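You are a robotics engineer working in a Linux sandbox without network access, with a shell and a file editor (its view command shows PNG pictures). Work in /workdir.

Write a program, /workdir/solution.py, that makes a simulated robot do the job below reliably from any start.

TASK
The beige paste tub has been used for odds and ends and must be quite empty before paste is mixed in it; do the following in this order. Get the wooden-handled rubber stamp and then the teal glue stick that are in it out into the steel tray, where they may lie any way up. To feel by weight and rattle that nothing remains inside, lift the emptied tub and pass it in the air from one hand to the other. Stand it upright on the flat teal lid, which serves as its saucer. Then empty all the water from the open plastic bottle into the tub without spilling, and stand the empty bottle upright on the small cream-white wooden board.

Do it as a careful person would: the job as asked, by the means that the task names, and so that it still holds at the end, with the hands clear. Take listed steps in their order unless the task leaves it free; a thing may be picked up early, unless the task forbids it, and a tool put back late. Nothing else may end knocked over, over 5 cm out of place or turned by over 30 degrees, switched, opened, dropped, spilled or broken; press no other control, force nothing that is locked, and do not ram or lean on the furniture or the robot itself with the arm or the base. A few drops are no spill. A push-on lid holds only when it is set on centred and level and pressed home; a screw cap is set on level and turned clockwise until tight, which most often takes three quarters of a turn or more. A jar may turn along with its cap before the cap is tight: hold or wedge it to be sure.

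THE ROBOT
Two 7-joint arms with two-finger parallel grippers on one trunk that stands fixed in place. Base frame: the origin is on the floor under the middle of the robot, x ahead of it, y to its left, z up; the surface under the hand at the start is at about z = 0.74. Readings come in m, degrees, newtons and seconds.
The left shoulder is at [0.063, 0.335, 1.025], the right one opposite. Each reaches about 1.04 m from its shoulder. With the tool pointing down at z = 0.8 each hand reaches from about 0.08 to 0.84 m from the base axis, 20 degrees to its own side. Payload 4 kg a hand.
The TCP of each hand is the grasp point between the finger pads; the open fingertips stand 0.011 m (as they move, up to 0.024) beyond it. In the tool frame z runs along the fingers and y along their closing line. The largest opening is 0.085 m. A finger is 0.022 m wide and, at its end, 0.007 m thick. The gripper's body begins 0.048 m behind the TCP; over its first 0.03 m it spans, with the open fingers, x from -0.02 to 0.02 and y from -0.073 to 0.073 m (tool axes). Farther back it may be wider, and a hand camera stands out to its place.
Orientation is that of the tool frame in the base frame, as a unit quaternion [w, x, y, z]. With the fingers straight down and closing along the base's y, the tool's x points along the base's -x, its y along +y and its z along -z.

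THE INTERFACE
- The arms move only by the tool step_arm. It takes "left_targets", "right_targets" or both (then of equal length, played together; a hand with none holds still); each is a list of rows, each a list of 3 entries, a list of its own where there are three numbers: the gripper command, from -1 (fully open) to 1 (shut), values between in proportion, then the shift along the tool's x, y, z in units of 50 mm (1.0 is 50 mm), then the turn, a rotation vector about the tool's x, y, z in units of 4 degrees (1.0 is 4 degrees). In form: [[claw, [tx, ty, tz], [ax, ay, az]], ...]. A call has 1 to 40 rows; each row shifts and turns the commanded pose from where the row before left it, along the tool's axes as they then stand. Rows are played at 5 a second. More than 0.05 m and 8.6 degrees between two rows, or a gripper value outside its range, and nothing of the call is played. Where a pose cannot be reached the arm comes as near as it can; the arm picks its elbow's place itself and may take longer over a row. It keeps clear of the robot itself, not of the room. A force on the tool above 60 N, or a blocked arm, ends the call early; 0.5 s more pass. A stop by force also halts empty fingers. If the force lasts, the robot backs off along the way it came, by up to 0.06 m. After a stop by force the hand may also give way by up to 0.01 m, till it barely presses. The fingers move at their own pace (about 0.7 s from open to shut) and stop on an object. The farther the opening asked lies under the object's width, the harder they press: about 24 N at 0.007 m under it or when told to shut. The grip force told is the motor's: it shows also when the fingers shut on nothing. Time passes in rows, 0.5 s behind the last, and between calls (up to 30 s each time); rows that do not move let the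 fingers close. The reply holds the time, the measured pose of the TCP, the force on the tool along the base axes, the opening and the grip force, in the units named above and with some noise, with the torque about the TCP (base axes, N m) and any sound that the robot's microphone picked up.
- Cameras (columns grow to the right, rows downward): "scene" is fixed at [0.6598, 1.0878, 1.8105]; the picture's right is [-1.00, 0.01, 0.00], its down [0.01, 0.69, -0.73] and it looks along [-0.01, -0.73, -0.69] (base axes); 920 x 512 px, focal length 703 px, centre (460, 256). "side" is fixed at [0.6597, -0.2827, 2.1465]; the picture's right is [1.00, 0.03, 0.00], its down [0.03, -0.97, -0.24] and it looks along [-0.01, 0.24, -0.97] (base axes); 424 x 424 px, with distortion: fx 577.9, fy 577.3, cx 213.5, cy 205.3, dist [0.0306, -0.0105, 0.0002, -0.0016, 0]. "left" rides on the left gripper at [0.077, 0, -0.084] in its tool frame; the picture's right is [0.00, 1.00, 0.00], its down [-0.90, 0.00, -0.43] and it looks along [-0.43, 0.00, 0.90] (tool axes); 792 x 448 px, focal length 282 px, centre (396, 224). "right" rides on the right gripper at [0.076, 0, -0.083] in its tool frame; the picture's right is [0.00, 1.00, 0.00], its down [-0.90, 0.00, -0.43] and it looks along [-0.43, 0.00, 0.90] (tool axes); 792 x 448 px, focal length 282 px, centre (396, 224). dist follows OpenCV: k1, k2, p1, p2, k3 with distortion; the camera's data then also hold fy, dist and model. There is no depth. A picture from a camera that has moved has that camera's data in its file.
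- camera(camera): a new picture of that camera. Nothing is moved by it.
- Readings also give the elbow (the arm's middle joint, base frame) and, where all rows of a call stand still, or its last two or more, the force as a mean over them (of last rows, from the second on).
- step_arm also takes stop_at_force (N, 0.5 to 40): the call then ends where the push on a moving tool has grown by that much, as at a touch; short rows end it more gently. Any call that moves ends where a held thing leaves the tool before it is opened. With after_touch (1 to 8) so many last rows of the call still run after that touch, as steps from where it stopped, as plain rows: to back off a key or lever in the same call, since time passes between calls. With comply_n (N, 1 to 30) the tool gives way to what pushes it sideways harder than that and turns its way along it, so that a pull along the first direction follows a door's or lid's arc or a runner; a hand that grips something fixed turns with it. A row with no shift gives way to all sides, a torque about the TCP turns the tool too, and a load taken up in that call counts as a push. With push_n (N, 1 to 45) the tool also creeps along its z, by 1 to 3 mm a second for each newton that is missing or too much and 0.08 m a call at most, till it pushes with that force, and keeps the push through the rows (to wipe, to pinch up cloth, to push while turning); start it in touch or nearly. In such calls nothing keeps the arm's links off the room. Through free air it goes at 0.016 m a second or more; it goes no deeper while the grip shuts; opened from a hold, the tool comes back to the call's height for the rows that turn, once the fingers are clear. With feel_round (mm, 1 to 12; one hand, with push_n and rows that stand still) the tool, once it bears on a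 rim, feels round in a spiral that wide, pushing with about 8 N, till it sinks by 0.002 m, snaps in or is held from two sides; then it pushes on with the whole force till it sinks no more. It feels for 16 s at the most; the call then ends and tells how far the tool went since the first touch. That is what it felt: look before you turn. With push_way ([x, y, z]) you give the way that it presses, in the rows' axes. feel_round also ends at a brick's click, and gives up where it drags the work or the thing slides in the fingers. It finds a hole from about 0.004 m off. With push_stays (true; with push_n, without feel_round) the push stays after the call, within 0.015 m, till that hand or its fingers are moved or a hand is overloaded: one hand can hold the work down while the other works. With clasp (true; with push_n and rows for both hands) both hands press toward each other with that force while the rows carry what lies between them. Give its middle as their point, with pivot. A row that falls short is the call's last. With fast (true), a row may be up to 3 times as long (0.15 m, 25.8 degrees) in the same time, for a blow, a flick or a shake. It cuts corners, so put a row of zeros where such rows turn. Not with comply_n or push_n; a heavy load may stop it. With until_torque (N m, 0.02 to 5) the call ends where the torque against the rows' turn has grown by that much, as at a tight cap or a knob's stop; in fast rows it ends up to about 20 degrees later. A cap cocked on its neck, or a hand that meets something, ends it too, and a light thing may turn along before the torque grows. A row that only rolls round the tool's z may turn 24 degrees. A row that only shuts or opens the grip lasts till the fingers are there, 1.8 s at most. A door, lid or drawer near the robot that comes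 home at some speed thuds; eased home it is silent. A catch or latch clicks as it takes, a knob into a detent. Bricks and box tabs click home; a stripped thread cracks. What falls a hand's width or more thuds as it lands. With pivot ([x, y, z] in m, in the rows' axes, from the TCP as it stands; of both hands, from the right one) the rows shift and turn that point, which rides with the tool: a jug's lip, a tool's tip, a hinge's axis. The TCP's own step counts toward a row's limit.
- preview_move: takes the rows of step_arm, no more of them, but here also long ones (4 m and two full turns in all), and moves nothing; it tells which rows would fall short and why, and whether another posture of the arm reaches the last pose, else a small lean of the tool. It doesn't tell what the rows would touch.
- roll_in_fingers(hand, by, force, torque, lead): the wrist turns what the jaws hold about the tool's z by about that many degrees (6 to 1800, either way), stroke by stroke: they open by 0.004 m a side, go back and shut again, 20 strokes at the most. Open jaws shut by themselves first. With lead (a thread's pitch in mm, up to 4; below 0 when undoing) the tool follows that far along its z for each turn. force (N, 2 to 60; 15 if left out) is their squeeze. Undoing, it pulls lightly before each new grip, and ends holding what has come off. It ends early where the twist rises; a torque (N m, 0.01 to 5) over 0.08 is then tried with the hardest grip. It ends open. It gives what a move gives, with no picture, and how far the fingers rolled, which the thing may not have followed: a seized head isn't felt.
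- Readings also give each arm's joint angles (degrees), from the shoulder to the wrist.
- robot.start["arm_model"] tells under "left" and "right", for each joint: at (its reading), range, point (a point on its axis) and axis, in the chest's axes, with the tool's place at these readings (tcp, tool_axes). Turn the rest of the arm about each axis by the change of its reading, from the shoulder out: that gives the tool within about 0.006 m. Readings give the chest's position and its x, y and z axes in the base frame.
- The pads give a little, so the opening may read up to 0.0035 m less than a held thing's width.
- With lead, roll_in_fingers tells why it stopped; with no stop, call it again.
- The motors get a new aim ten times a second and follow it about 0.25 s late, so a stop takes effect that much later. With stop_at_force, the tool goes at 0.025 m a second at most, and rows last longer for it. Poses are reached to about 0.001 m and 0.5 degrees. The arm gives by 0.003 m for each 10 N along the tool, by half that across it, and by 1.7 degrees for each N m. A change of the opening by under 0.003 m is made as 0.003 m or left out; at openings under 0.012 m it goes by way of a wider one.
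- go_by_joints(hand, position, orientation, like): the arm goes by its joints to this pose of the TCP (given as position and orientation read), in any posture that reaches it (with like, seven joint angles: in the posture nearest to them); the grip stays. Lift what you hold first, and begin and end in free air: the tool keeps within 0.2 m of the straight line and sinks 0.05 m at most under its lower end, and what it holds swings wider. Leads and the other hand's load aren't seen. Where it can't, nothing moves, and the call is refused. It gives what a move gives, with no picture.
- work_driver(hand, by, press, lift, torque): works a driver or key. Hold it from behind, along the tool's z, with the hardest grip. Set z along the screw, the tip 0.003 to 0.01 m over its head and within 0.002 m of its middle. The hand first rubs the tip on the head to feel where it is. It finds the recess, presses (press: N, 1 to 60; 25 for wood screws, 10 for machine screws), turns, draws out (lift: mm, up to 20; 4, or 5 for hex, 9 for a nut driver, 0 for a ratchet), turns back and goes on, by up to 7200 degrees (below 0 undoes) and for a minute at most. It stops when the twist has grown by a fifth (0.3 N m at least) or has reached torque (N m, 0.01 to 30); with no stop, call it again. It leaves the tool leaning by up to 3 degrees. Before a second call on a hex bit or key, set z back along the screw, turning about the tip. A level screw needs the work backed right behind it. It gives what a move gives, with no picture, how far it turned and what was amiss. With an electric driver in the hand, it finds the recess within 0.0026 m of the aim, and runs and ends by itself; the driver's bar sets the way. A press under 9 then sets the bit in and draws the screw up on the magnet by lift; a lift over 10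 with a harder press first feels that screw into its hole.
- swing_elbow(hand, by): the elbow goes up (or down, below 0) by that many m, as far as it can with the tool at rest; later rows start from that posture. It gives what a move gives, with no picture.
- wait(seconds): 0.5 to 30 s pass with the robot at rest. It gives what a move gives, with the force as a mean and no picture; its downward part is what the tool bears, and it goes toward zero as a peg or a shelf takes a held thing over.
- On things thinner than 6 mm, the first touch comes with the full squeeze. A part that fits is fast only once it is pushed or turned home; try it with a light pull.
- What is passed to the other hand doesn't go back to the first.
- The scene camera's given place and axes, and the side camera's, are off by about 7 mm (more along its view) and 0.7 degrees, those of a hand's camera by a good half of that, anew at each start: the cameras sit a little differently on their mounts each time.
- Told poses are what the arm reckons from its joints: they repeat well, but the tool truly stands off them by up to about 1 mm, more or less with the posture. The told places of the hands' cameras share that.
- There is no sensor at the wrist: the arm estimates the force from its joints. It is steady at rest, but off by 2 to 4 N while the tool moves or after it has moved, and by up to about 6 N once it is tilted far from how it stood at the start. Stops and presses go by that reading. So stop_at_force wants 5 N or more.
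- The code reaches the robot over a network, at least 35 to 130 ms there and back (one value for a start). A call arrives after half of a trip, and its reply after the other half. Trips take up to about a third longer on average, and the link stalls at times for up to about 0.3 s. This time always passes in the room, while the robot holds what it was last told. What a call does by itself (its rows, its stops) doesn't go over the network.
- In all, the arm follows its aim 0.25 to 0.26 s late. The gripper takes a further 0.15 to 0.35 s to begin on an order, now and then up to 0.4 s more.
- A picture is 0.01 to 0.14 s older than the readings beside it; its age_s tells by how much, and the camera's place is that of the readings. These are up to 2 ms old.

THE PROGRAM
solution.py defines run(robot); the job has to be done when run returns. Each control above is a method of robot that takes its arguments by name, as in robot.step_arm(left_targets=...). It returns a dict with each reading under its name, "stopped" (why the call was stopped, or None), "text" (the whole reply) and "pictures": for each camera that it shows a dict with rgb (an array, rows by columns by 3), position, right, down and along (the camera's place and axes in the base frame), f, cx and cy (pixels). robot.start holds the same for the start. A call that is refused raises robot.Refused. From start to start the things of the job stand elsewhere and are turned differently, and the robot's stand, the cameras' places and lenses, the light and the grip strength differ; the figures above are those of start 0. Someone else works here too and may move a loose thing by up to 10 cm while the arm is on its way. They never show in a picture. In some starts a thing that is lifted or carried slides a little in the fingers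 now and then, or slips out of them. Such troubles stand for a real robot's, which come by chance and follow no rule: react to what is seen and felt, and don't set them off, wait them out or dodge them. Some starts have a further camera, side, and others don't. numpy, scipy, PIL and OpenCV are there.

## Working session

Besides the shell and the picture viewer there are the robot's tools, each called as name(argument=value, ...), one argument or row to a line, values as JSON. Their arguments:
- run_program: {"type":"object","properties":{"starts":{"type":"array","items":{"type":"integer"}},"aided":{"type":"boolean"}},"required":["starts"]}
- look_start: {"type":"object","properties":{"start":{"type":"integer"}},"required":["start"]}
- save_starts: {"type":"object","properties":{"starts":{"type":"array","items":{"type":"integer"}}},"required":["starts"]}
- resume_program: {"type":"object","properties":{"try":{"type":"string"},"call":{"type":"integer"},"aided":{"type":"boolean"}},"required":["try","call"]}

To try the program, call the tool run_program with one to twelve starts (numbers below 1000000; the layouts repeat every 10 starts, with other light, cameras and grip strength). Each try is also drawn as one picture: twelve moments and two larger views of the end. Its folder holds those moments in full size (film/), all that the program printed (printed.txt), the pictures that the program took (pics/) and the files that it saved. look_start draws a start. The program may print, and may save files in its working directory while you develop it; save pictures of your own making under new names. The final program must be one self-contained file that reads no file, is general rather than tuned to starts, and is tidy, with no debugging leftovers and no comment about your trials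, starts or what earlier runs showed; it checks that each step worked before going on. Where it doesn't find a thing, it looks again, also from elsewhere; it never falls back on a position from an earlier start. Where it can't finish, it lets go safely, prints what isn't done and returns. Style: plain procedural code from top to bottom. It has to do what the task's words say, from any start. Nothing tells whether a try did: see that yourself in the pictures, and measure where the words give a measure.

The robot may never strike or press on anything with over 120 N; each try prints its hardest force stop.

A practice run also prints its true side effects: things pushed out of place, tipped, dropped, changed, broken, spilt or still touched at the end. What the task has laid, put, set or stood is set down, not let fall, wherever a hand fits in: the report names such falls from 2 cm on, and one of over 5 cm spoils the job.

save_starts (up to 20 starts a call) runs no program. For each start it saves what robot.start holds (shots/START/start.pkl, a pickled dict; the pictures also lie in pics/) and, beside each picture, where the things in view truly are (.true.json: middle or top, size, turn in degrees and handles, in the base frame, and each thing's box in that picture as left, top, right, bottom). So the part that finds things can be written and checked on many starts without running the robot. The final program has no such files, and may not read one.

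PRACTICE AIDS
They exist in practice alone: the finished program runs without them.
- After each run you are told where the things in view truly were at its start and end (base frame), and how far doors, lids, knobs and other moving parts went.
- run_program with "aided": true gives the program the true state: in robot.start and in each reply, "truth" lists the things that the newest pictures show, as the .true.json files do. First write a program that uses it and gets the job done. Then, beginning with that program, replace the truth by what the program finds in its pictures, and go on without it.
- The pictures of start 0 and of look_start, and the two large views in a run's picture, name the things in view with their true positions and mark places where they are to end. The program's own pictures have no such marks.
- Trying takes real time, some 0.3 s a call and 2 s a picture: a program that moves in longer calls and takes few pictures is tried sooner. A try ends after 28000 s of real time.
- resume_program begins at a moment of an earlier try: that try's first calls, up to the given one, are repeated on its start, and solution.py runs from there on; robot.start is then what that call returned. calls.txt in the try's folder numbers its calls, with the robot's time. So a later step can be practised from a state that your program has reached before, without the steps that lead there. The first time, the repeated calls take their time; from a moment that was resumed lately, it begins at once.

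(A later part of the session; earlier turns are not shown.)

```bash
cd /workdir && ls && wc -l src/*.py && cat mk.sh && cat h.py hook.py
```

```text
__pycache__
an1.py
an2.py
an3.py
an4.py
an5.py
base.py
cal008.pkl
dev.py
dump.py
e1.py
e2.py
e3.py
e4.py
e5.py
ed.py
ex1.py
ex2.py
ex3.py
ex4.py
ex5.py
ex5b.py
ex6.py
ex6b.py
ex7.py
h.py
hh.py
hook.py
lg.sh
m.py
mk.sh
mont.py
o0.txt
o1.txt
pics
res.py
runs
shots
solution.py
src
src_014
src_old
start0
summ.py
t1.py
t10.py
t11.py
t12.py
t13.py
t14.py
t15.py
t16.py
t17.py
t2.py
t3.py
t4.py
t5.py
t6.py
t7.py
t8.py
t9.py
u1.py
u10.py
u11.py
u12.py
u2.py
u3.py
u4.py
u5.py
u6.py
u7.py
u8.py
u9.py
v
w1.py
w2.py
w3.py
w4.py
w5.py
w6.py
w7.py
w8.py
w9.py
  273 src/a_kin.py
   99 src/b_move.py
  204 src/c_plan.py
   71 src/d_see.py
   54 src/d_zcal.py
   33 src/dbg.py
  282 src/e_fit.py
  220 src/f_find.py
  461 src/g_job.py
   68 src/log.py
 1765 total
#!/bin/bash
# mk.sh [dev [hook.py]]
cd /workdir; cat src/[a-g]_*.py > solution.py
if [ "$1" = dev ]; then cat src/log.py $2 >> solution.py; fi
python3 -c "import ast;ast.parse(open('/workdir/solution.py').read())" && wc -l solution.py


PLANS={50:[('drop','stamp','lift',0.6),('tip','bottle','stand_bottle enter',0.4)],
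51:[('drop','stamp','lift',0.9),('drop','glue','lift',0.9),('drop','tub','lift',0.9)],
52:[('drop','stamp','set_down enter',0.25),('drop','glue','set_down enter',0.25),('drop','bottle','pour_out enter',0.3)],
43:[('drop','stamp','lift',0.8),('drop','glue','set_down enter',0.9),('tip','tub','stand_tub enter',0.3),('drop','bottle','lift',0.5)],
54:[('drop','stamp','set_down enter',0.65),('drop','glue','set_down enter',0.65),('drop','tub','stand_tub enter',0.8),('drop','bottle','stand_bottle enter',0.3)],
57:[('drop','glue','lift',0.3),('tip','tub','pass_tub enter',0.6),('tip','bottle','stand_bottle enter',0.7)],
}


import os,re
START=int(re.findall(r'start(\d+)',os.getcwd())[-1]) if 'start' in os.getcwd() else -1
PLAN=dict(PLANS).get(START,[])
def stack(): return [x.name for x in traceback.extract_stack()]
def HOOK(robot,control,arguments):
    if control!='step_arm' or not PLAN: return
    key=[k for k in arguments if k.endswith('targets')][0]; hand=key.split('_')[0]; rows=arguments[key]; S=stack()
    for item in PLAN:
        kind,name,inside,share=item
        if not all(s in S for s in inside.split()): continue
        if kind=='drop' and load_of(hand)==name and len(rows)>=5:
            k=min(30,max(1,int(len(rows)*share))); wide=float(np.clip(1-2*(opening_of(hand)+0.025)/FULL_OPENING,-1,1)); z=[0,0,0]
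            arguments[key]=rows[:k]+[[wide,*r[1:]] for r in rows[k:k+2]]+[[wide,z,z]]*2+[[1.0,z,z]]*4
            note('HOOK',item); PLAN.remove(item); return
        if kind=='tip' and load_of(hand)==name and len(rows)>=5:
            k=min(30,max(1,int(len(rows)*share))); wide=float(np.clip(1-2*(opening_of(hand)+0.025)/FULL_OPENING,-1,1)); z=[0,0,0]
            spin=[0,0,1.8] if name=='bottle' else [1.8,0,0]
            arguments[key]=rows[:min(k,22)]+[[1.0,z,spin]]*10+[[wide,z,z]]*4+[[1.0,z,z]]*4
            note('HOOK',item); PLAN.remove(item); return
_close=close_in
def _shift(name,fn):
    for item in PLAN:
        if item[0]=='move' and item[1]==name and item[2] in stack():
            by=0.09*heading(np.float64(item[3]))
            for n in [name]+[s for s in HEADS if name in('tub','tray') and lies_in(s,name)]: state['things'][n]=shifted(state['things'][n],by)
            note('HOOK',item); PLAN.remove(item); return
def close_in(names,routes_to,arrive):
    _shift(names[-1],0); return _close(names,routes_to,arrive)
_set=set_down
def set_down(hand,base,spots,liking):
    _shift(base,0); return _set(hand,base,spots,liking)
```

```bash
cd /workdir && cat src/a_kin.py src/b_move.py
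```

```text
"""Empty the paste tub, pass it from hand to hand onto its lid, fill it and put the bottle away."""
import itertools

import cv2
import numpy as np
from scipy.optimize import least_squares
from scipy.spatial.transform import Rotation

# Sizes of the things, in metres.
TABLE = 0.74
TUB_HEIGHT, TUB_RIM, TUB_FOOT = 0.075, 0.0535, 0.046
LID_RADIUS, LID_HEIGHT = 0.057, 0.013
BOTTLE_RADIUS, BOTTLE_HEIGHT, MOUTH_RADIUS = 0.032, 0.213, 0.013
BOARD_SIZE, BOARD_HEIGHT = (0.26, 0.12), 0.008
TRAY_SIZE, TRAY_HEIGHT, TRAY_FLOOR = (0.275, 0.15), 0.027, 0.004
STAMP_SIZE, KNOB_RADIUS, KNOB_HEIGHT = (0.062, 0.032), 0.016, 0.062
GLUE_RADIUS, GLUE_LENGTH = 0.0125, 0.097
FULL_OPENING = 0.0853

# The openings that the fingers may read while they hold each thing.
WIDTHS = {"stamp": (0.012, 0.038), "glue": (0.018, 0.03), "tub": (0.0025, 0.013), "bottle": (0.018, 0.07)}

HANDS = ("left", "right")
OTHER = {"left": "right", "right": "left"}
UP = np.array([0.0, 0.0, 1.0])

state = {}


class Trouble(Exception):
    """A step could not be done."""


class NoWay(Trouble):
    """A hand finds no way to where it should go."""


# ---------------------------------------------------------------- geometry

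def unit(v):
    v = np.asarray(v, float)
    return v / np.maximum(np.linalg.norm(v, axis=-1, keepdims=True), 1e-12)


def heading(degrees):
    a = np.radians(degrees)
    return np.stack([np.cos(a), np.sin(a), np.zeros_like(a)], -1)


def bearing(v):
    return np.degrees(np.arctan2(v[..., 1], v[..., 0]))


def angle_between(a, b):
    return np.degrees(np.arccos(np.clip(np.sum(unit(a) * unit(b), -1), -1, 1)))


def turn(axis, degrees):
    return Rotation.from_rotvec(unit(axis) * np.radians(degrees)).as_matrix()


def swing(a, b):
    """The smallest turn that takes direction a to direction b."""
    return turn(np.cross(a, b) + [1e-12, 0, 0], angle_between(a, b))


def frame(rotation, position):
    pose = np.eye(4)
    pose[:3, :3], pose[:3, 3] = rotation, position
    return pose


def tool(position, yaw, pitch, roll=0.0):
    """Tool pose pointing toward yaw and pitch degrees below level, the camera on top at no roll."""
    level = np.array([[0, 0, 1.0], [0, -1, 0], [1, 0, 0]])
    return frame(turn(UP, yaw) @ turn([0, 1, 0], pitch) @ level @ turn(UP, roll), position)


def shifted(pose, by):
    pose = np.array(pose)
    pose[..., :3, 3] += by
    return pose


def backed(pose, distance):
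    return shifted(pose, -distance * pose[..., :3, 2])


def raised(pose, height):
    pose = np.array(pose)
    pose[..., 2, 3] = np.maximum(pose[..., 2, 3], height)
    return pose


def place(pose, points):
    return np.asarray(points) @ np.swapaxes(pose[..., :3, :3], -1, -2) + (
        pose[..., :3, 3] if np.ndim(points) == 1 else pose[..., None, :3, 3])


def local(pose, points):
    return (np.asarray(points) - pose[:3, 3]) @ pose[:3, :3]


def between(a, b, step, step_degrees):
    """Evenly spaced poses after a up to b; both may be stacks of poses."""
    a, b = np.broadcast_arrays(a, b)
    spin = Rotation.from_matrix(np.swapaxes(a[..., :3, :3], -1, -2) @ b[..., :3, :3]).as_rotvec()
    shift = b[..., :3, 3] - a[..., :3, 3]
    count = int(np.ceil(max(1e-6, np.linalg.norm(shift, axis=-1).max() / step,
                            np.degrees(np.linalg.norm(spin, axis=-1).max()) / step_degrees)))
    poses = []
    for k in range(1, count + 1):
        pose = shifted(a, shift * k / count)
        pose[..., :3, :3] = a[..., :3, :3] @ Rotation.from_rotvec(spin * k / count).as_matrix()
        poses.append(pose)
    return poses


def through(pose, route, step, step_degrees):
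    """Evenly spaced poses on straight lines from a pose through those of a route."""
    poses = [pose]
    for goal in np.reshape(route, (-1, 4, 4)):
        poses += between(poses[-1], goal, step, step_degrees)
    return np.array(poses[1:])


def apart(a, b):
    return np.linalg.norm(a[..., :3, 3] - b[..., :3, 3], axis=-1)


def tilt_of(pose):
    return angle_between(pose[:3, 2], UP)


# ---------------------------------------------------------------- arm model

def load_arm_models(start):
    chest = frame(np.array(start["chest axes"]).T, start["chest position"])
    state["arm"] = {}
    for hand in HANDS:
        model = start["arm_model"][hand]
        axes = unit(np.array(model["axis"]) @ chest[:3, :3].T)
        state["arm"][hand] = {
            "at": np.array(model["at"]), "range": np.array(model["range"]), "axes": axes,
            "cross": np.array([np.cross(np.eye(3), a) for a in axes]),
            "points": place(chest, np.array(model["point"])),
            "tool": chest @ frame(Rotation.from_matrix(np.array(model["tool_axes"]).T).as_matrix(), model["tcp"])}


def forward(hand, joints):
    """Tool poses, joint points and joint axes for a stack of joint angles."""
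    arm = state["arm"][hand]
    angles = np.radians(joints - arm["at"])[..., None, None]
    turns = np.eye(3) + np.sin(angles) * arm["cross"] + (1 - np.cos(angles)) * (arm["cross"] @ arm["cross"])
    pose = np.tile(np.eye(4), (len(joints), 1, 1))
    link = pose.copy()
    points, axes = np.empty((len(joints), 7, 3)), np.empty((len(joints), 7, 3))
    for k, point in enumerate(arm["points"]):
        points[:, k] = pose[:, :3, :3] @ point + pose[:, :3, 3]
        axes[:, k] = pose[:, :3, :3] @ arm["axes"][k]
        link[:, :3, :3], link[:, :3, 3] = turns[:, k], point - turns[:, k] @ point
        pose = pose @ link
    return pose @ arm["tool"], points, axes


def inverse(hand, goals, joints, rounds):
    """Least-motion joint angles for a stack of tool poses, and by how much each falls short."""
    low, high = state["arm"][hand]["range"].T
    for k in range(rounds + 1):
        pose, points, axes = forward(hand, joints)
        spin = Rotation.from_matrix(goals[..., :3, :3] @ np.swapaxes(pose[:, :3, :3], 1, 2)).as_rotvec()
        error = np.hstack([goals[..., :3, 3] - pose[:, :3, 3], 0.3 * spin])
        miss = np.linalg.norm(error, axis=1)
        if k == rounds or miss.max() < 2e-4:
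            return joints, miss
        error *= np.minimum(1, 0.1 / np.maximum(miss, 1e-9))[:, None]
        jacobian = np.concatenate([np.cross(axes, pose[:, None, :3, 3] - points), 0.3 * axes], 2)
        gram = np.swapaxes(jacobian, 1, 2) @ jacobian + 2e-4 * np.eye(6)
        step = (jacobian @ np.linalg.solve(gram, error[..., None]))[..., 0]
        joints = np.clip(joints + np.degrees(step), low, high)


def seed_postures(hand, goals):
    """Elbow-up postures for each goal: three swings of the elbow, the wrist bent either way."""
    side = 1 if hand == "right" else -1
    shoulder = state["arm"][hand]["points"][1]
    aim = side * bearing(backed(goals, 0.31)[:, :3, 3] - shoulder)
    seeds = []
    for elbow, flip in itertools.product((0, 25, -25), (0, 1)):
        joints = np.tile([0.0, 40, -elbow, 80, 0, 45, 0], (len(goals), 1))
        joints[:, 0] = aim - elbow
        joints = inverse(hand, goals, joints, 40)[0] if not flip else flipped(hand, goals, seeds[-1])
        seeds.append(joints)
    return np.concatenate(seeds), np.tile(np.arange(len(goals)), len(seeds))


def flipped(hand, goals, joints):
    joints = joints.copy()
    joints[:, [4, 6]] = joints[:, [4, 6]] % 360 - 180
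    joints[:, 5] *= -1
    return inverse(hand, goals, joints, 15)[0]


# ---------------------------------------------------------------- clearances

def fingertip(opening):
    """How far the fingertips stand beyond the TCP."""
    return np.sqrt(0.0575 ** 2 - (0.037 - (FULL_OPENING - opening) / 2) ** 2) - 0.033


def hand_balls(opening):
    """The hand as balls (x, y, z, radius) in the tool frame; the first PAD_BALLS are the pads."""
    half, tip = opening / 2, fingertip(opening)
    shut = 0.8 * (1 - opening / FULL_OPENING)
    knuckle = np.array([0.0306 + 0.0317 * np.cos(shut - 0.12), -0.0835 + 0.0317 * np.sin(shut - 0.12)])
    bars = [((half + 0.004, tip - 0.004), (half + 0.004, tip - 0.028), 4, 0.007, 0.0045),
            ((half + 0.008, tip - 0.034), (half + 0.019, tip - 0.046), 2, 0.006, 0.008),
            ((half + 0.0256, tip - 0.051), knuckle, 4, 0.006, 0.008),
            ((half + 0.0075, tip - 0.046), (0.0132, -0.0775), 3, 0.0125, 0.007)]
    balls = [(x, side * y, z, radius) for a, b, count, wide, radius in bars
             for y, z in np.linspace(a, b, count) for side in (-1, 1) for x in (-wide, wide)]
    balls += [(0, -0.018, -0.088, 0.027), (0, 0.018, -0.088, 0.027), (0, 0, -0.115, 0.04), (0, 0, -0.15, 0.042),
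              (0, 0, -0.19, 0.046), (0, 0, -0.235, 0.046), (0, 0, -0.275, 0.048), (0, 0, -0.31, 0.058),
              (0.075, 0, -0.099, 0.025), (0.05, 0, -0.115, 0.018), (-0.038, 0, -0.097, 0.024),
              (0.056, -0.03, -0.14, 0.02), (0.056, 0, -0.14, 0.02), (0.056, 0.03, -0.14, 0.02)]
    return np.array(balls)


PAD_BALLS, FINGER_BALLS = 16, 52


def placed_balls(pose, balls):
    centres = place(pose, balls[:, :3])
    return np.concatenate([centres, np.broadcast_to(balls[:, 3:], centres.shape[:-1] + (1,))], -1)


def link_balls(points):
    """Upper arm and forearm as balls, for a stack of joint points."""
    centres = [points[:, a] + (points[:, b] - points[:, a]) * k
               for a, b, shares in ((1, 3, (0.4, 0.6, 0.8, 1)), (3, 5, (0.2, 0.4, 0.6, 0.8))) for k in shares]
    return np.concatenate([np.stack(centres, 1), np.full((len(points), len(centres), 1), 0.055)], -1)


def rod(a, b, radius):
    """A rod with round ends, as balls."""
    count = int(np.linalg.norm(np.subtract(b, a)) / (0.6 * radius)) + 2
    return np.column_stack([np.linspace(a, b, count), np.full(count, radius)])


def gaps(balls, others):
    """For each ball, the gap to the nearest of the others."""
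    a, b = balls[..., :3], others[..., :3]
    square = (a * a).sum(-1)[..., None] + (b * b).sum(-1)[..., None, :] - 2 * a @ np.swapaxes(b, -1, -2)
    return (np.sqrt(np.maximum(square, 0)) - others[..., None, :, 3]).min(-1) - balls[..., 3]


def tub_gaps(balls, tub):
    """For each ball, the gap to the wall of a tub with this pose (origin under its foot)."""
    points = local(tub, balls[..., :3])
    flat = np.stack([np.hypot(points[..., 0], points[..., 1]) - TUB_FOOT, points[..., 2]], -1)
    wall = np.array([TUB_RIM - TUB_FOOT, TUB_HEIGHT])
    along = np.clip(flat @ wall / (wall @ wall), 0, 1)
    return np.linalg.norm(flat - along[..., None] * wall, axis=-1) - balls[..., 3] - 0.001


def trunk_gaps(balls):
    """For each ball, the gap to the robot's own shelf, mast and arm bases."""
    points = balls[..., :3]
    shelf = np.linalg.norm(np.maximum(np.abs(points - [0.06, 0, 0.845]) - [0.085, 0.45, 0.03], 0), axis=-1)
    mast = np.hypot(points[..., 0] - 0.04, points[..., 1]) - 0.03
    bases = np.linalg.norm([points[..., 0] - 0.06, np.abs(points[..., 1]) - 0.33,
                            np.maximum(points[..., 2] - 1.03, 0)], axis=0) - 0.055
    return np.minimum(np.minimum(shelf, mast), bases) - balls[..., 3]


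# ---------------------------------------------------------------- talking to the robot

def call(control, **arguments):
    """Use a control, and keep track of the readings and of what the hands hold."""
    try:
        reply = getattr(state["robot"], control)(**arguments)
    except state["robot"].Refused as refusal:
        raise NoWay(f"{control} was refused: {refusal}") from None
    if "left_position" in reply:
        before, state["now"] = state["now"], reply
        for hand, (name, grip) in list(state["held"].items()):
            state["things"][name] = pose_of(hand) @ grip
            if opening_of(hand) < WIDTHS[name][0]:
                del state["held"][hand]
                state["things"][name][2, 3] = TABLE
                raise Trouble(f"the {name} has slipped out of the {hand} hand")
            if opening_of(hand) < before[hand + "_gripper_width"] - 0.008:
                raise Trouble(f"the {name} has slipped in the {hand} hand")
    return reply


def pose_of(hand):
    w, x, y, z = state["now"][hand + "_orientation"]
    return frame(Rotation.from_quat([x, y, z, w]).as_matrix(), state["now"][hand + "_position"])


def joints_of(hand):
    return np.array(state["now"][hand + "_joint angles"])


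def opening_of(hand):
    return state["now"][hand + "_gripper_width"]


def load_of(hand):
    return state["held"].get(hand, [None])[0]


def holder_of(name):
    return next((hand for hand in HANDS if load_of(hand) == name), None)


def by_the_neck(hand):
    return load_of(hand) == "bottle" and opening_of(hand) < 1.6 * BOTTLE_RADIUS


def claw(hand):
    return float(np.clip(1 - 2 * state["asked"][hand] / FULL_OPENING, -1, 1))


def set_opening(hand, opening):
    state["asked"][hand] = opening
    call("step_arm", **{hand + "_targets": [[claw(hand), [0, 0, 0], [0, 0, 0]]]})


def rows_through(hand, poses):
    rows, last = [], pose_of(hand)
    for pose in poses:
        spin = Rotation.from_matrix(last[:3, :3].T @ pose[:3, :3]).as_rotvec(degrees=True)
        rows.append([claw(hand), (local(last, pose[:3, 3]) / 0.05).tolist(), (spin / 4).tolist()])
        last = pose
    return rows


def glide(hand, route, step=0.03, step_degrees=6.0, **options):
    """Go along straight lines through the poses of a route. Returns why the hand stopped early, or None."""
    if load_of(hand):
        call("wait", seconds=0.5)  # A fresh reading shows whether the load is still there.
    poses = through(pose_of(hand), route, step, step_degrees)
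    rows = rows_through(hand, poses)
    for first in range(0, len(rows), 40):
        stopped = call("step_arm", **{hand + "_targets": rows[first:first + 40]}, **options)["stopped"]
        if stopped:
            return stopped
        if apart(pose_of(hand), poses[:first + 40][-1]) > 0.012:
            return "it fell short"
    return None


def go(hand, route, step=0.03, step_degrees=6.0, **options):
    stopped = glide(hand, route, step, step_degrees, **options)
    if stopped:
        raise Trouble(f"the {hand} hand was stopped: {stopped}")


def touch_down(hand, expected):
    """Let a hand down gently till it bears on something, about at this pose. An early touch is tried twice."""
    likely = expected[2, 3]
    for _ in range(5):
        if not glide(hand, shifted(expected, -0.015 * UP), 0.002, 1, stop_at_force=5):
            break
        height = pose_of(hand)[2, 3]
        if height < likely + 0.005 and (likely == expected[2, 3] or height > likely - 0.002):
            return
        likely = max(height, expected[2, 3])
        go(hand, shifted(pose_of(hand), 0.004 * UP))
    raise Trouble(f"the {hand} hand feels nothing under it")
```

```bash
cd /workdir && cat src/c_plan.py src/d_see.py src/d_zcal.py
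```

```text
# ---------------------------------------------------------------- planning

SAFE_HEIGHT = 1.07
WRIST = 0.31

# How far a row goes, in m and degrees, while a thing is carried.
PACES = {"bottle": (0.018, 4), "tub": (0.02, 6), "stamp": (0.02, 6), "glue": (0.02, 6)}

# Each thing as balls in its own frame, whose origin is the middle of its foot.
SHAPES = {
    "bottle": np.vstack([rod([0, 0, 0.026], [0, 0, 0.135], 0.033), rod([0, 0, 0.162], [0, 0, 0.163], 0.026),
                         rod([0, 0, 0.183], [0, 0, 0.2], 0.017)]),
    "glue": rod([0, 0, 0.01], [0, 0, GLUE_LENGTH - 0.01], 0.0135),
    "stamp": np.vstack([rod([0, 0, 0.03], [0, 0, KNOB_HEIGHT], KNOB_RADIUS),
                        rod([-0.018, 0, 0.012], [0.018, 0, 0.012], 0.019)]),
    "tub": np.array([[*(radius * heading(a) + height * UP), 0.014] for a in range(0, 360, 30) for radius, height
                     in ((0.013, 0.012), (0.034, 0.012), (0.038, 0.038), (0.041, 0.064))])}


def arm_balls(hand):
    links = link_balls(forward(hand, joints_of(hand)[None])[1])[0]
    return np.vstack([placed_balls(pose_of(hand), hand_balls(opening_of(hand))), links])


def thing_balls(skip):
    return np.vstack([placed_balls(pose, SHAPES[name]) for name, pose in state["things"].items()
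                      if name in SHAPES and name not in skip] + [[0, 0, 0, 0.1]])


def surroundings(hand, opening=None, skip=(), load=None, other=None, pinch=False):
    """What a moving hand has to keep clear of. A load is a thing's name and its pose in the tool frame."""
    load = load or state["held"].get(hand)
    skip = [*skip, load and load[0]]
    return {"hand": hand_balls(opening_of(hand) if opening is None else opening),
            "load": placed_balls(load[1], SHAPES[load[0]]) if load else np.zeros((0, 4)),
            "other": arm_balls(OTHER[hand]) if other is None else other,
            "solid": thing_balls(skip + ["tub"]), "pinch": pinch,
            "tub": None if "tub" in skip else state["things"].get("tub")}


def room_for(poses, links, around):
    """How much room a stack of tool poses has: 1 is ample, 0 is none."""
    own = placed_balls(poses, np.vstack([around["hand"], around["load"]]))
    balls = np.concatenate([own, links], 1)
    is_finger = np.arange(balls.shape[1]) < FINGER_BALLS
    is_load = np.zeros(balls.shape[1], bool)
    is_load[len(around["hand"]):own.shape[1]] = True
    gap = gaps(balls, around["solid"])
    if around["tub"] is not None:
        to_tub = tub_gaps(balls, around["tub"])
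        if around["pinch"]:
            to_tub[:, :PAD_BALLS] = 1
        gap = np.minimum(gap, to_tub)
    room = (gap + 0.003 * is_load) / np.where(is_finger | is_load, 0.006, 0.025)
    back = np.linalg.norm(balls[..., :3] - poses[:, None, :3, 3], axis=-1)
    clutter = np.where(is_finger, 0, np.where(is_load, -0.015, np.clip(0.3 * back, 0.02, 0.12)))
    height = balls[..., 2] - balls[..., 3] - TABLE - clutter
    room = np.minimum(room, height / np.where(is_finger | is_load, 0.003, 0.02))
    room = np.minimum(room, gaps(balls, around["other"]) / np.where(back < 0.2, 0.02, 0.04))
    room[:, :own.shape[1]] = np.minimum(room[:, :own.shape[1]], trunk_gaps(own) / 0.04)
    return np.minimum(room.min(1), 1)


def room_for_hand(poses, around):
    return room_for(poses, np.zeros((len(poses), 0, 4)), around)


def ease(hand, joints, around):
    """Like room_for, for whole postures: also counts joint limits and a low elbow."""
    low, high = state["arm"][hand]["range"].T
    pose, points, _ = forward(hand, joints)
    limits = (np.minimum(joints - low, high - joints) - 2) / [20, 20, 20, 16, 22, 16, 22]
    elbow = (points[:, 3, 2] - 0.95) / 0.15
    return np.minimum.reduce([room_for(pose, link_balls(points), around), limits.min(1), elbow])


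def follow(hand, joints, routes, around):
    """The least ease along each route from each posture, and the postures at the end."""
    joints, margin = np.array(joints, float), np.ones(len(joints))
    last = forward(hand, joints)[0]
    for goal in np.swapaxes(routes, 0, 1):
        alive = np.flatnonzero(margin > 0)
        for poses in between(last[alive], goal[alive], 0.03, 8) if len(alive) else []:
            live = margin[alive] > 0
            if not live.any():
                break
            now = alive[live]
            joints[now], miss = inverse(hand, poses[live], joints[now], 6)
            margin[now] = np.where(miss > 0.003, -1, np.minimum(margin[now], ease(hand, joints[now], around)))
        last = goal
    return margin, joints


def gate(hand, poses, height=SAFE_HEIGHT):
    """Poses high over the things and in easy reach, from which these can be come at."""
    poses = raised(poses, height)
    wrist = backed(poses, WRIST)[..., :3, 3] - state["arm"][hand]["points"][1]
    out = np.linalg.norm(wrist[..., :2], axis=-1)
    wanted = np.clip(out, np.sqrt(np.maximum(0.36 ** 2 - wrist[..., 2] ** 2, 0.04)),
                     np.sqrt(np.maximum(0.68 ** 2 - wrist[..., 2] ** 2, 0.04)))
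    return shifted(poses, unit(wrist * [1, 1, 0]) * (wanted - out)[..., None])


def strain(hand, poses, point):
    """How far beyond easy reach a point lies for a tool that slopes as in each of these poses."""
    way, slope = point - state["arm"][hand]["points"][1], np.arcsin(np.clip(-poses[:, 2, 2], -1, 1))
    return np.maximum(np.hypot(np.hypot(*way[:2]) - WRIST * np.cos(slope), way[2] + WRIST * np.sin(slope)) - 0.67, 0)


def ways_to(hand, routes, around, by_joints=True):
    """All ways into these routes, as (score, route's index, lead-in, end posture), best first."""
    routes = np.asarray(routes)
    index = np.flatnonzero(room_for_hand(routes[:, -1], around) > 0)
    if not len(index):
        return []
    routes, now = routes[index], joints_of(hand)
    here = gate(hand, pose_of(hand))
    there = gate(hand, routes[:, 0])
    lifted = np.tile(raised(pose_of(hand), min(here[2, 3], pose_of(hand)[2, 3] + 0.06)), (len(routes), 1, 1))
    ways = []
    for cost, lead in ((0, []), (0.06, [lifted, np.tile(here, (len(routes), 1, 1)), there])):
        whole = np.concatenate([np.stack(lead, 1), routes], 1) if lead else routes
        margin, ends = follow(hand, np.tile(now, (len(routes), 1)), whole, around)
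        ways += [(margin[k] - cost - 0.0003 * np.abs(ends[k] - now).max(), index[k],
                  {"glide": whole[k, :len(lead) + 1]}, ends[k]) for k in np.flatnonzero(margin > 0)]
    if by_joints:
        cost = 0.6 if load_of(hand) else 0.2
        seeds, of = seed_postures(hand, there)
        margin, ends = follow(hand, seeds, routes[of], around)
        ways += [(margin[k] - cost - 0.0003 * np.abs(ends[k] - now).max(), index[of[k]],
                  {"joints": seeds[k], "glide": routes[of[k], :1]}, ends[k]) for k in np.flatnonzero(margin > 0)]
    return sorted(ways, key=lambda way: -way[0])


def best_ways(ways, liking):
    return sorted([(score + liking[k], k, lead, end) for score, k, lead, end in ways], key=lambda way: -way[0])


def change_posture(hand, joints):
    """Rise, then go by joints to a high posture, if that way is short and clear. Says whether it did."""
    pose, around = pose_of(hand), surroundings(hand)
    for height in (SAFE_HEIGHT, 1.2):
        ends = np.array([joints_of(hand), joints])
        high = gate(hand, forward(hand, ends)[0], height)
        ends = inverse(hand, high, ends, 30)[0]
        poses, points, _ = forward(hand, np.linspace(*ends, 40))
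        astray = apart(poses[:, None], np.linspace(*high, 40)).min(1).max()
        sunk = high[:, 2, 3].min() - poses[:, 2, 3].min()
        if astray > 0.18 or sunk > 0.04 or room_for(poses, link_balls(points), around).min() < 0.5:
            continue
        glide(hand, raised(pose, min(height, pose[2, 3] + 0.06)))
        go(hand, high[0])
        x, y, z, w = Rotation.from_matrix(high[1, :3, :3]).as_quat()
        stopped = call("go_by_joints", hand=hand, position=high[1, :3, 3].tolist(),
                       orientation=[w, x, y, z], like=ends[1].tolist())["stopped"]
        if stopped:
            raise Trouble(f"the {hand} hand was stopped: {stopped}")
        go(hand, forward(hand, joints[None])[0])
        return True
    return False


def enter(hand, ways, what):
    """Take the best way that works, up to the first pose of its route. Returns the route's index."""
    for _, index, lead, _ in ways:
        if "joints" not in lead or change_posture(hand, lead["joints"]):
            go(hand, lead["glide"], *PACES.get(load_of(hand), (0.035, 8)))
            return index
    raise NoWay(f"the {hand} hand finds no way to {what}")


def approach(hand, routes, liking, around, what):
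    by_joints = load_of(hand) != "bottle" or state["poured"]
    return enter(hand, best_ways(ways_to(hand, routes, around, by_joints), liking), what)


def withdraw(hand):
    """Back an empty hand away from whatever is near it."""
    pose, around = pose_of(hand), surroundings(hand)
    routes = [[shifted(pose, 0.01 * UP * first), shifted(backed(pose, back), 0.01 * UP * then)]
              for back, first, then in ((0.08, 0, 0), (0.08, 2, 2), (0, 0, 8))]
    room = [room_for_hand(through(pose, route, 0.005, 5), around).mean() for route in routes]
    glide(hand, routes[np.argmax(room)], 0.015)


def park(hand):
    """Bring an empty hand out of the way, high on its own side."""
    side = 1 if hand == "left" else -1
    routes = [[tool([0.4, 0.45 * side, 1.12], yaw * side, pitch)] for yaw in (-90, -60, -30) for pitch in (60, 40)]
    if apart(pose_of(hand), routes[0][0]) > 0.01:
        approach(hand, routes, np.zeros(len(routes)), surroundings(hand), "its place of rest")


def park_empty_hands():
    """Park the empty hands, the second one first if it is in the way of the first."""
    empty = [hand for hand in HANDS if not load_of(hand)]
    try:
        for hand in empty:
            park(hand)
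    except NoWay:
        for hand in empty[::-1]:
            park(hand)


# ---------------------------------------------------------------- pictures

CAMERAS = HANDS + ("scene",)
SPHERE = unit([v for v in itertools.product((-1, 0, 1), repeat=3) if any(v)])


def view_of(camera, picture):
    """A picture with its camera's pose, and what the robot hides of it."""
    rgb = np.ascontiguousarray(picture["rgb"])
    lens = np.array([[picture["f"], 0, picture["cx"] - 0.5], [0, picture["f"], picture["cy"] - 0.5], [0, 0, 1.0]])
    if "dist" in picture:
        rgb = cv2.undistort(rgb, lens, np.array(picture["dist"], float))
    told = frame(np.column_stack([picture[k] for k in ("right", "down", "along")]), picture["position"])
    view = {"camera": camera, "rgb": rgb, "lens": lens, "told": told, "pose": told @ state["mount"][camera]}
    balls = np.vstack([arm_balls(hand)[:FINGER_BALLS + 2 if hand == camera else None] for hand in HANDS])
    view["robot"] = depth_of(view, balls + [0, 0, 0, 0.002]) - 0.015
    view["free"] = (view["robot"] > 8).astype(np.float32)
    return view


def depth_of(view, balls):
    """For each pixel, how far off the nearest of these balls is."""
    distances = np.linalg.norm(balls[:, :3] - view["pose"][:3, 3], axis=1)
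    outlines = pixels(view, balls[:, None, :3] + balls[:, None, 3:] * SPHERE)
    depth = np.full(view["rgb"].shape[:2], 9, np.float32)
    for k in np.argsort(-distances):
        if np.abs(outlines[k]).max() < 5000:
            cv2.fillConvexPoly(depth, cv2.convexHull(np.round(outlines[k]).astype(np.int32)), distances[k])
    return depth


def look(camera):
    return view_of(camera, call("camera", camera=camera)["pictures"][camera])


def look_all():
    return [look(camera) for camera in CAMERAS]


def pixels(view, points):
    """Where points appear in a view; far outside it for those behind the camera."""
    seen = local(view["pose"], points) @ view["lens"].T
    return np.where(seen[..., 2:] > 0.004, seen[..., :2] / np.maximum(seen[..., 2:], 0.004), -9999)


def rays(view, spots):
    return unit(np.concatenate([spots, np.ones_like(spots[..., :1])], -1)
                @ np.linalg.inv(view["lens"]).T @ view["pose"][:3, :3].T)


def on_level(view, spots, height):
    """The points at this height that these pixels show."""
    eye, ray = view["pose"][:3, 3], rays(view, spots)
    return eye + ray * ((height - eye[2]) / np.minimum(ray[..., 2], -1e-3))[..., None]


def sample(image, spots):
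    """The image's values at these places, zero outside of it."""
    spots = np.asarray(spots, np.float32)
    flat = spots.reshape(-1, 2)
    flat = np.vstack([flat, np.zeros((256 - len(flat) % 256, 2), np.float32)]).reshape(-1, 256, 2)
    values = cv2.remap(image, flat, None, cv2.INTER_LINEAR)
    return values.reshape((-1,) + image.shape[2:])[:spots.size // 2].reshape(spots.shape[:-1] + image.shape[2:])


def grid(middle, half, step, height):
    """Level points around a place; the first index goes with x."""
    x, y = (middle[k] + np.arange(-half[k], half[k] + step / 2, step) for k in (0, 1))
    return np.stack(np.broadcast_arrays(x[:, None], y[None], height), -1)


def table_pattern(view, points):
    """The table as seen from straight above, evened out in contrast, and where that is valid."""
    spots = pixels(view, points)
    grey = sample(np.log(view["rgb"].astype(np.float32).mean(2) + 20), spots)
    ray = points - view["pose"][:3, 3]
    sharp = (ray ** 2).sum(-1) / np.abs(ray[..., 2]) < 0.005 * view["lens"][0, 0]
    valid = cv2.erode(((sample(view["free"], spots) > 0.99) & sharp).astype(np.uint8), np.ones((25, 25)))
    detail = cv2.GaussianBlur(grey, (0, 0), 1.0) - cv2.GaussianBlur(grey, (0, 0), 5)
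    detail /= np.sqrt(cv2.GaussianBlur(detail ** 2, (0, 0), 5)) + 0.004
    return np.clip(128 + 45 * detail, 0, 255).astype(np.uint8), valid


def table_matches(views):
    """For pairs of views, the pixels that show the same spots of the table."""
    points = grid((0.65, 0), (0.45, 0.66), 0.002, TABLE)
    patterns = [table_pattern(view, points) for view in views]
    matches = []
    for a, b in itertools.combinations(range(len(views)), 2):
        (first, valid_a), (second, valid_b) = patterns[a], patterns[b]
        here = cv2.goodFeaturesToTrack(first, 300, 0.1, 12, mask=valid_a & valid_b, blockSize=11)
        if here is None:
            continue
        there, found, error = cv2.calcOpticalFlowPyrLK(first, second, here, None, winSize=(21, 21), maxLevel=2)
        good = (found[:, 0] > 0) & (error[:, 0] < 20) & (np.linalg.norm(there - here, axis=2)[:, 0] < 20)
        if good.any():
            matches.append([(views[k], pixels(views[k], sample(points, spots[good, 0])))
                            for k, spots in ((a, here), (b, there))])
    return matches


def calibrate(views):
    """Find how the cameras truly sit on their mounts, from what several views show of the table."""
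    spread = np.array([[0.004] * 3 + [0.007] * 3] * 2 + [[0.008] * 3 + [0.012] * 3])

    def mount(values):
        for camera, row in zip(CAMERAS, values.reshape(3, 6) * spread):
            state["mount"][camera] = frame(Rotation.from_rotvec(row[3:]).as_matrix(), row[:3])
        for view in views:
            view["pose"] = view["told"] @ state["mount"][view["camera"]]

    def misfit(values, matches, noise):
        mount(values)
        off = np.vstack([on_level(*a, TABLE) - on_level(*b, TABLE) for a, b in matches] + [np.zeros(3)])[:, :2] / noise
        length = np.maximum(np.linalg.norm(off, axis=1, keepdims=True), 1e-9)
        return np.concatenate([values, (off / length * np.sqrt(np.log1p(length ** 2))).ravel()])

    values = np.zeros(18)
    for noises in ((0.006, 0.002), (0.001, 0.0006)):
        matches = table_matches(views)
        for noise in noises:
            values = least_squares(misfit, values, args=(matches, noise), max_nfev=30).x
        mount(values)
```

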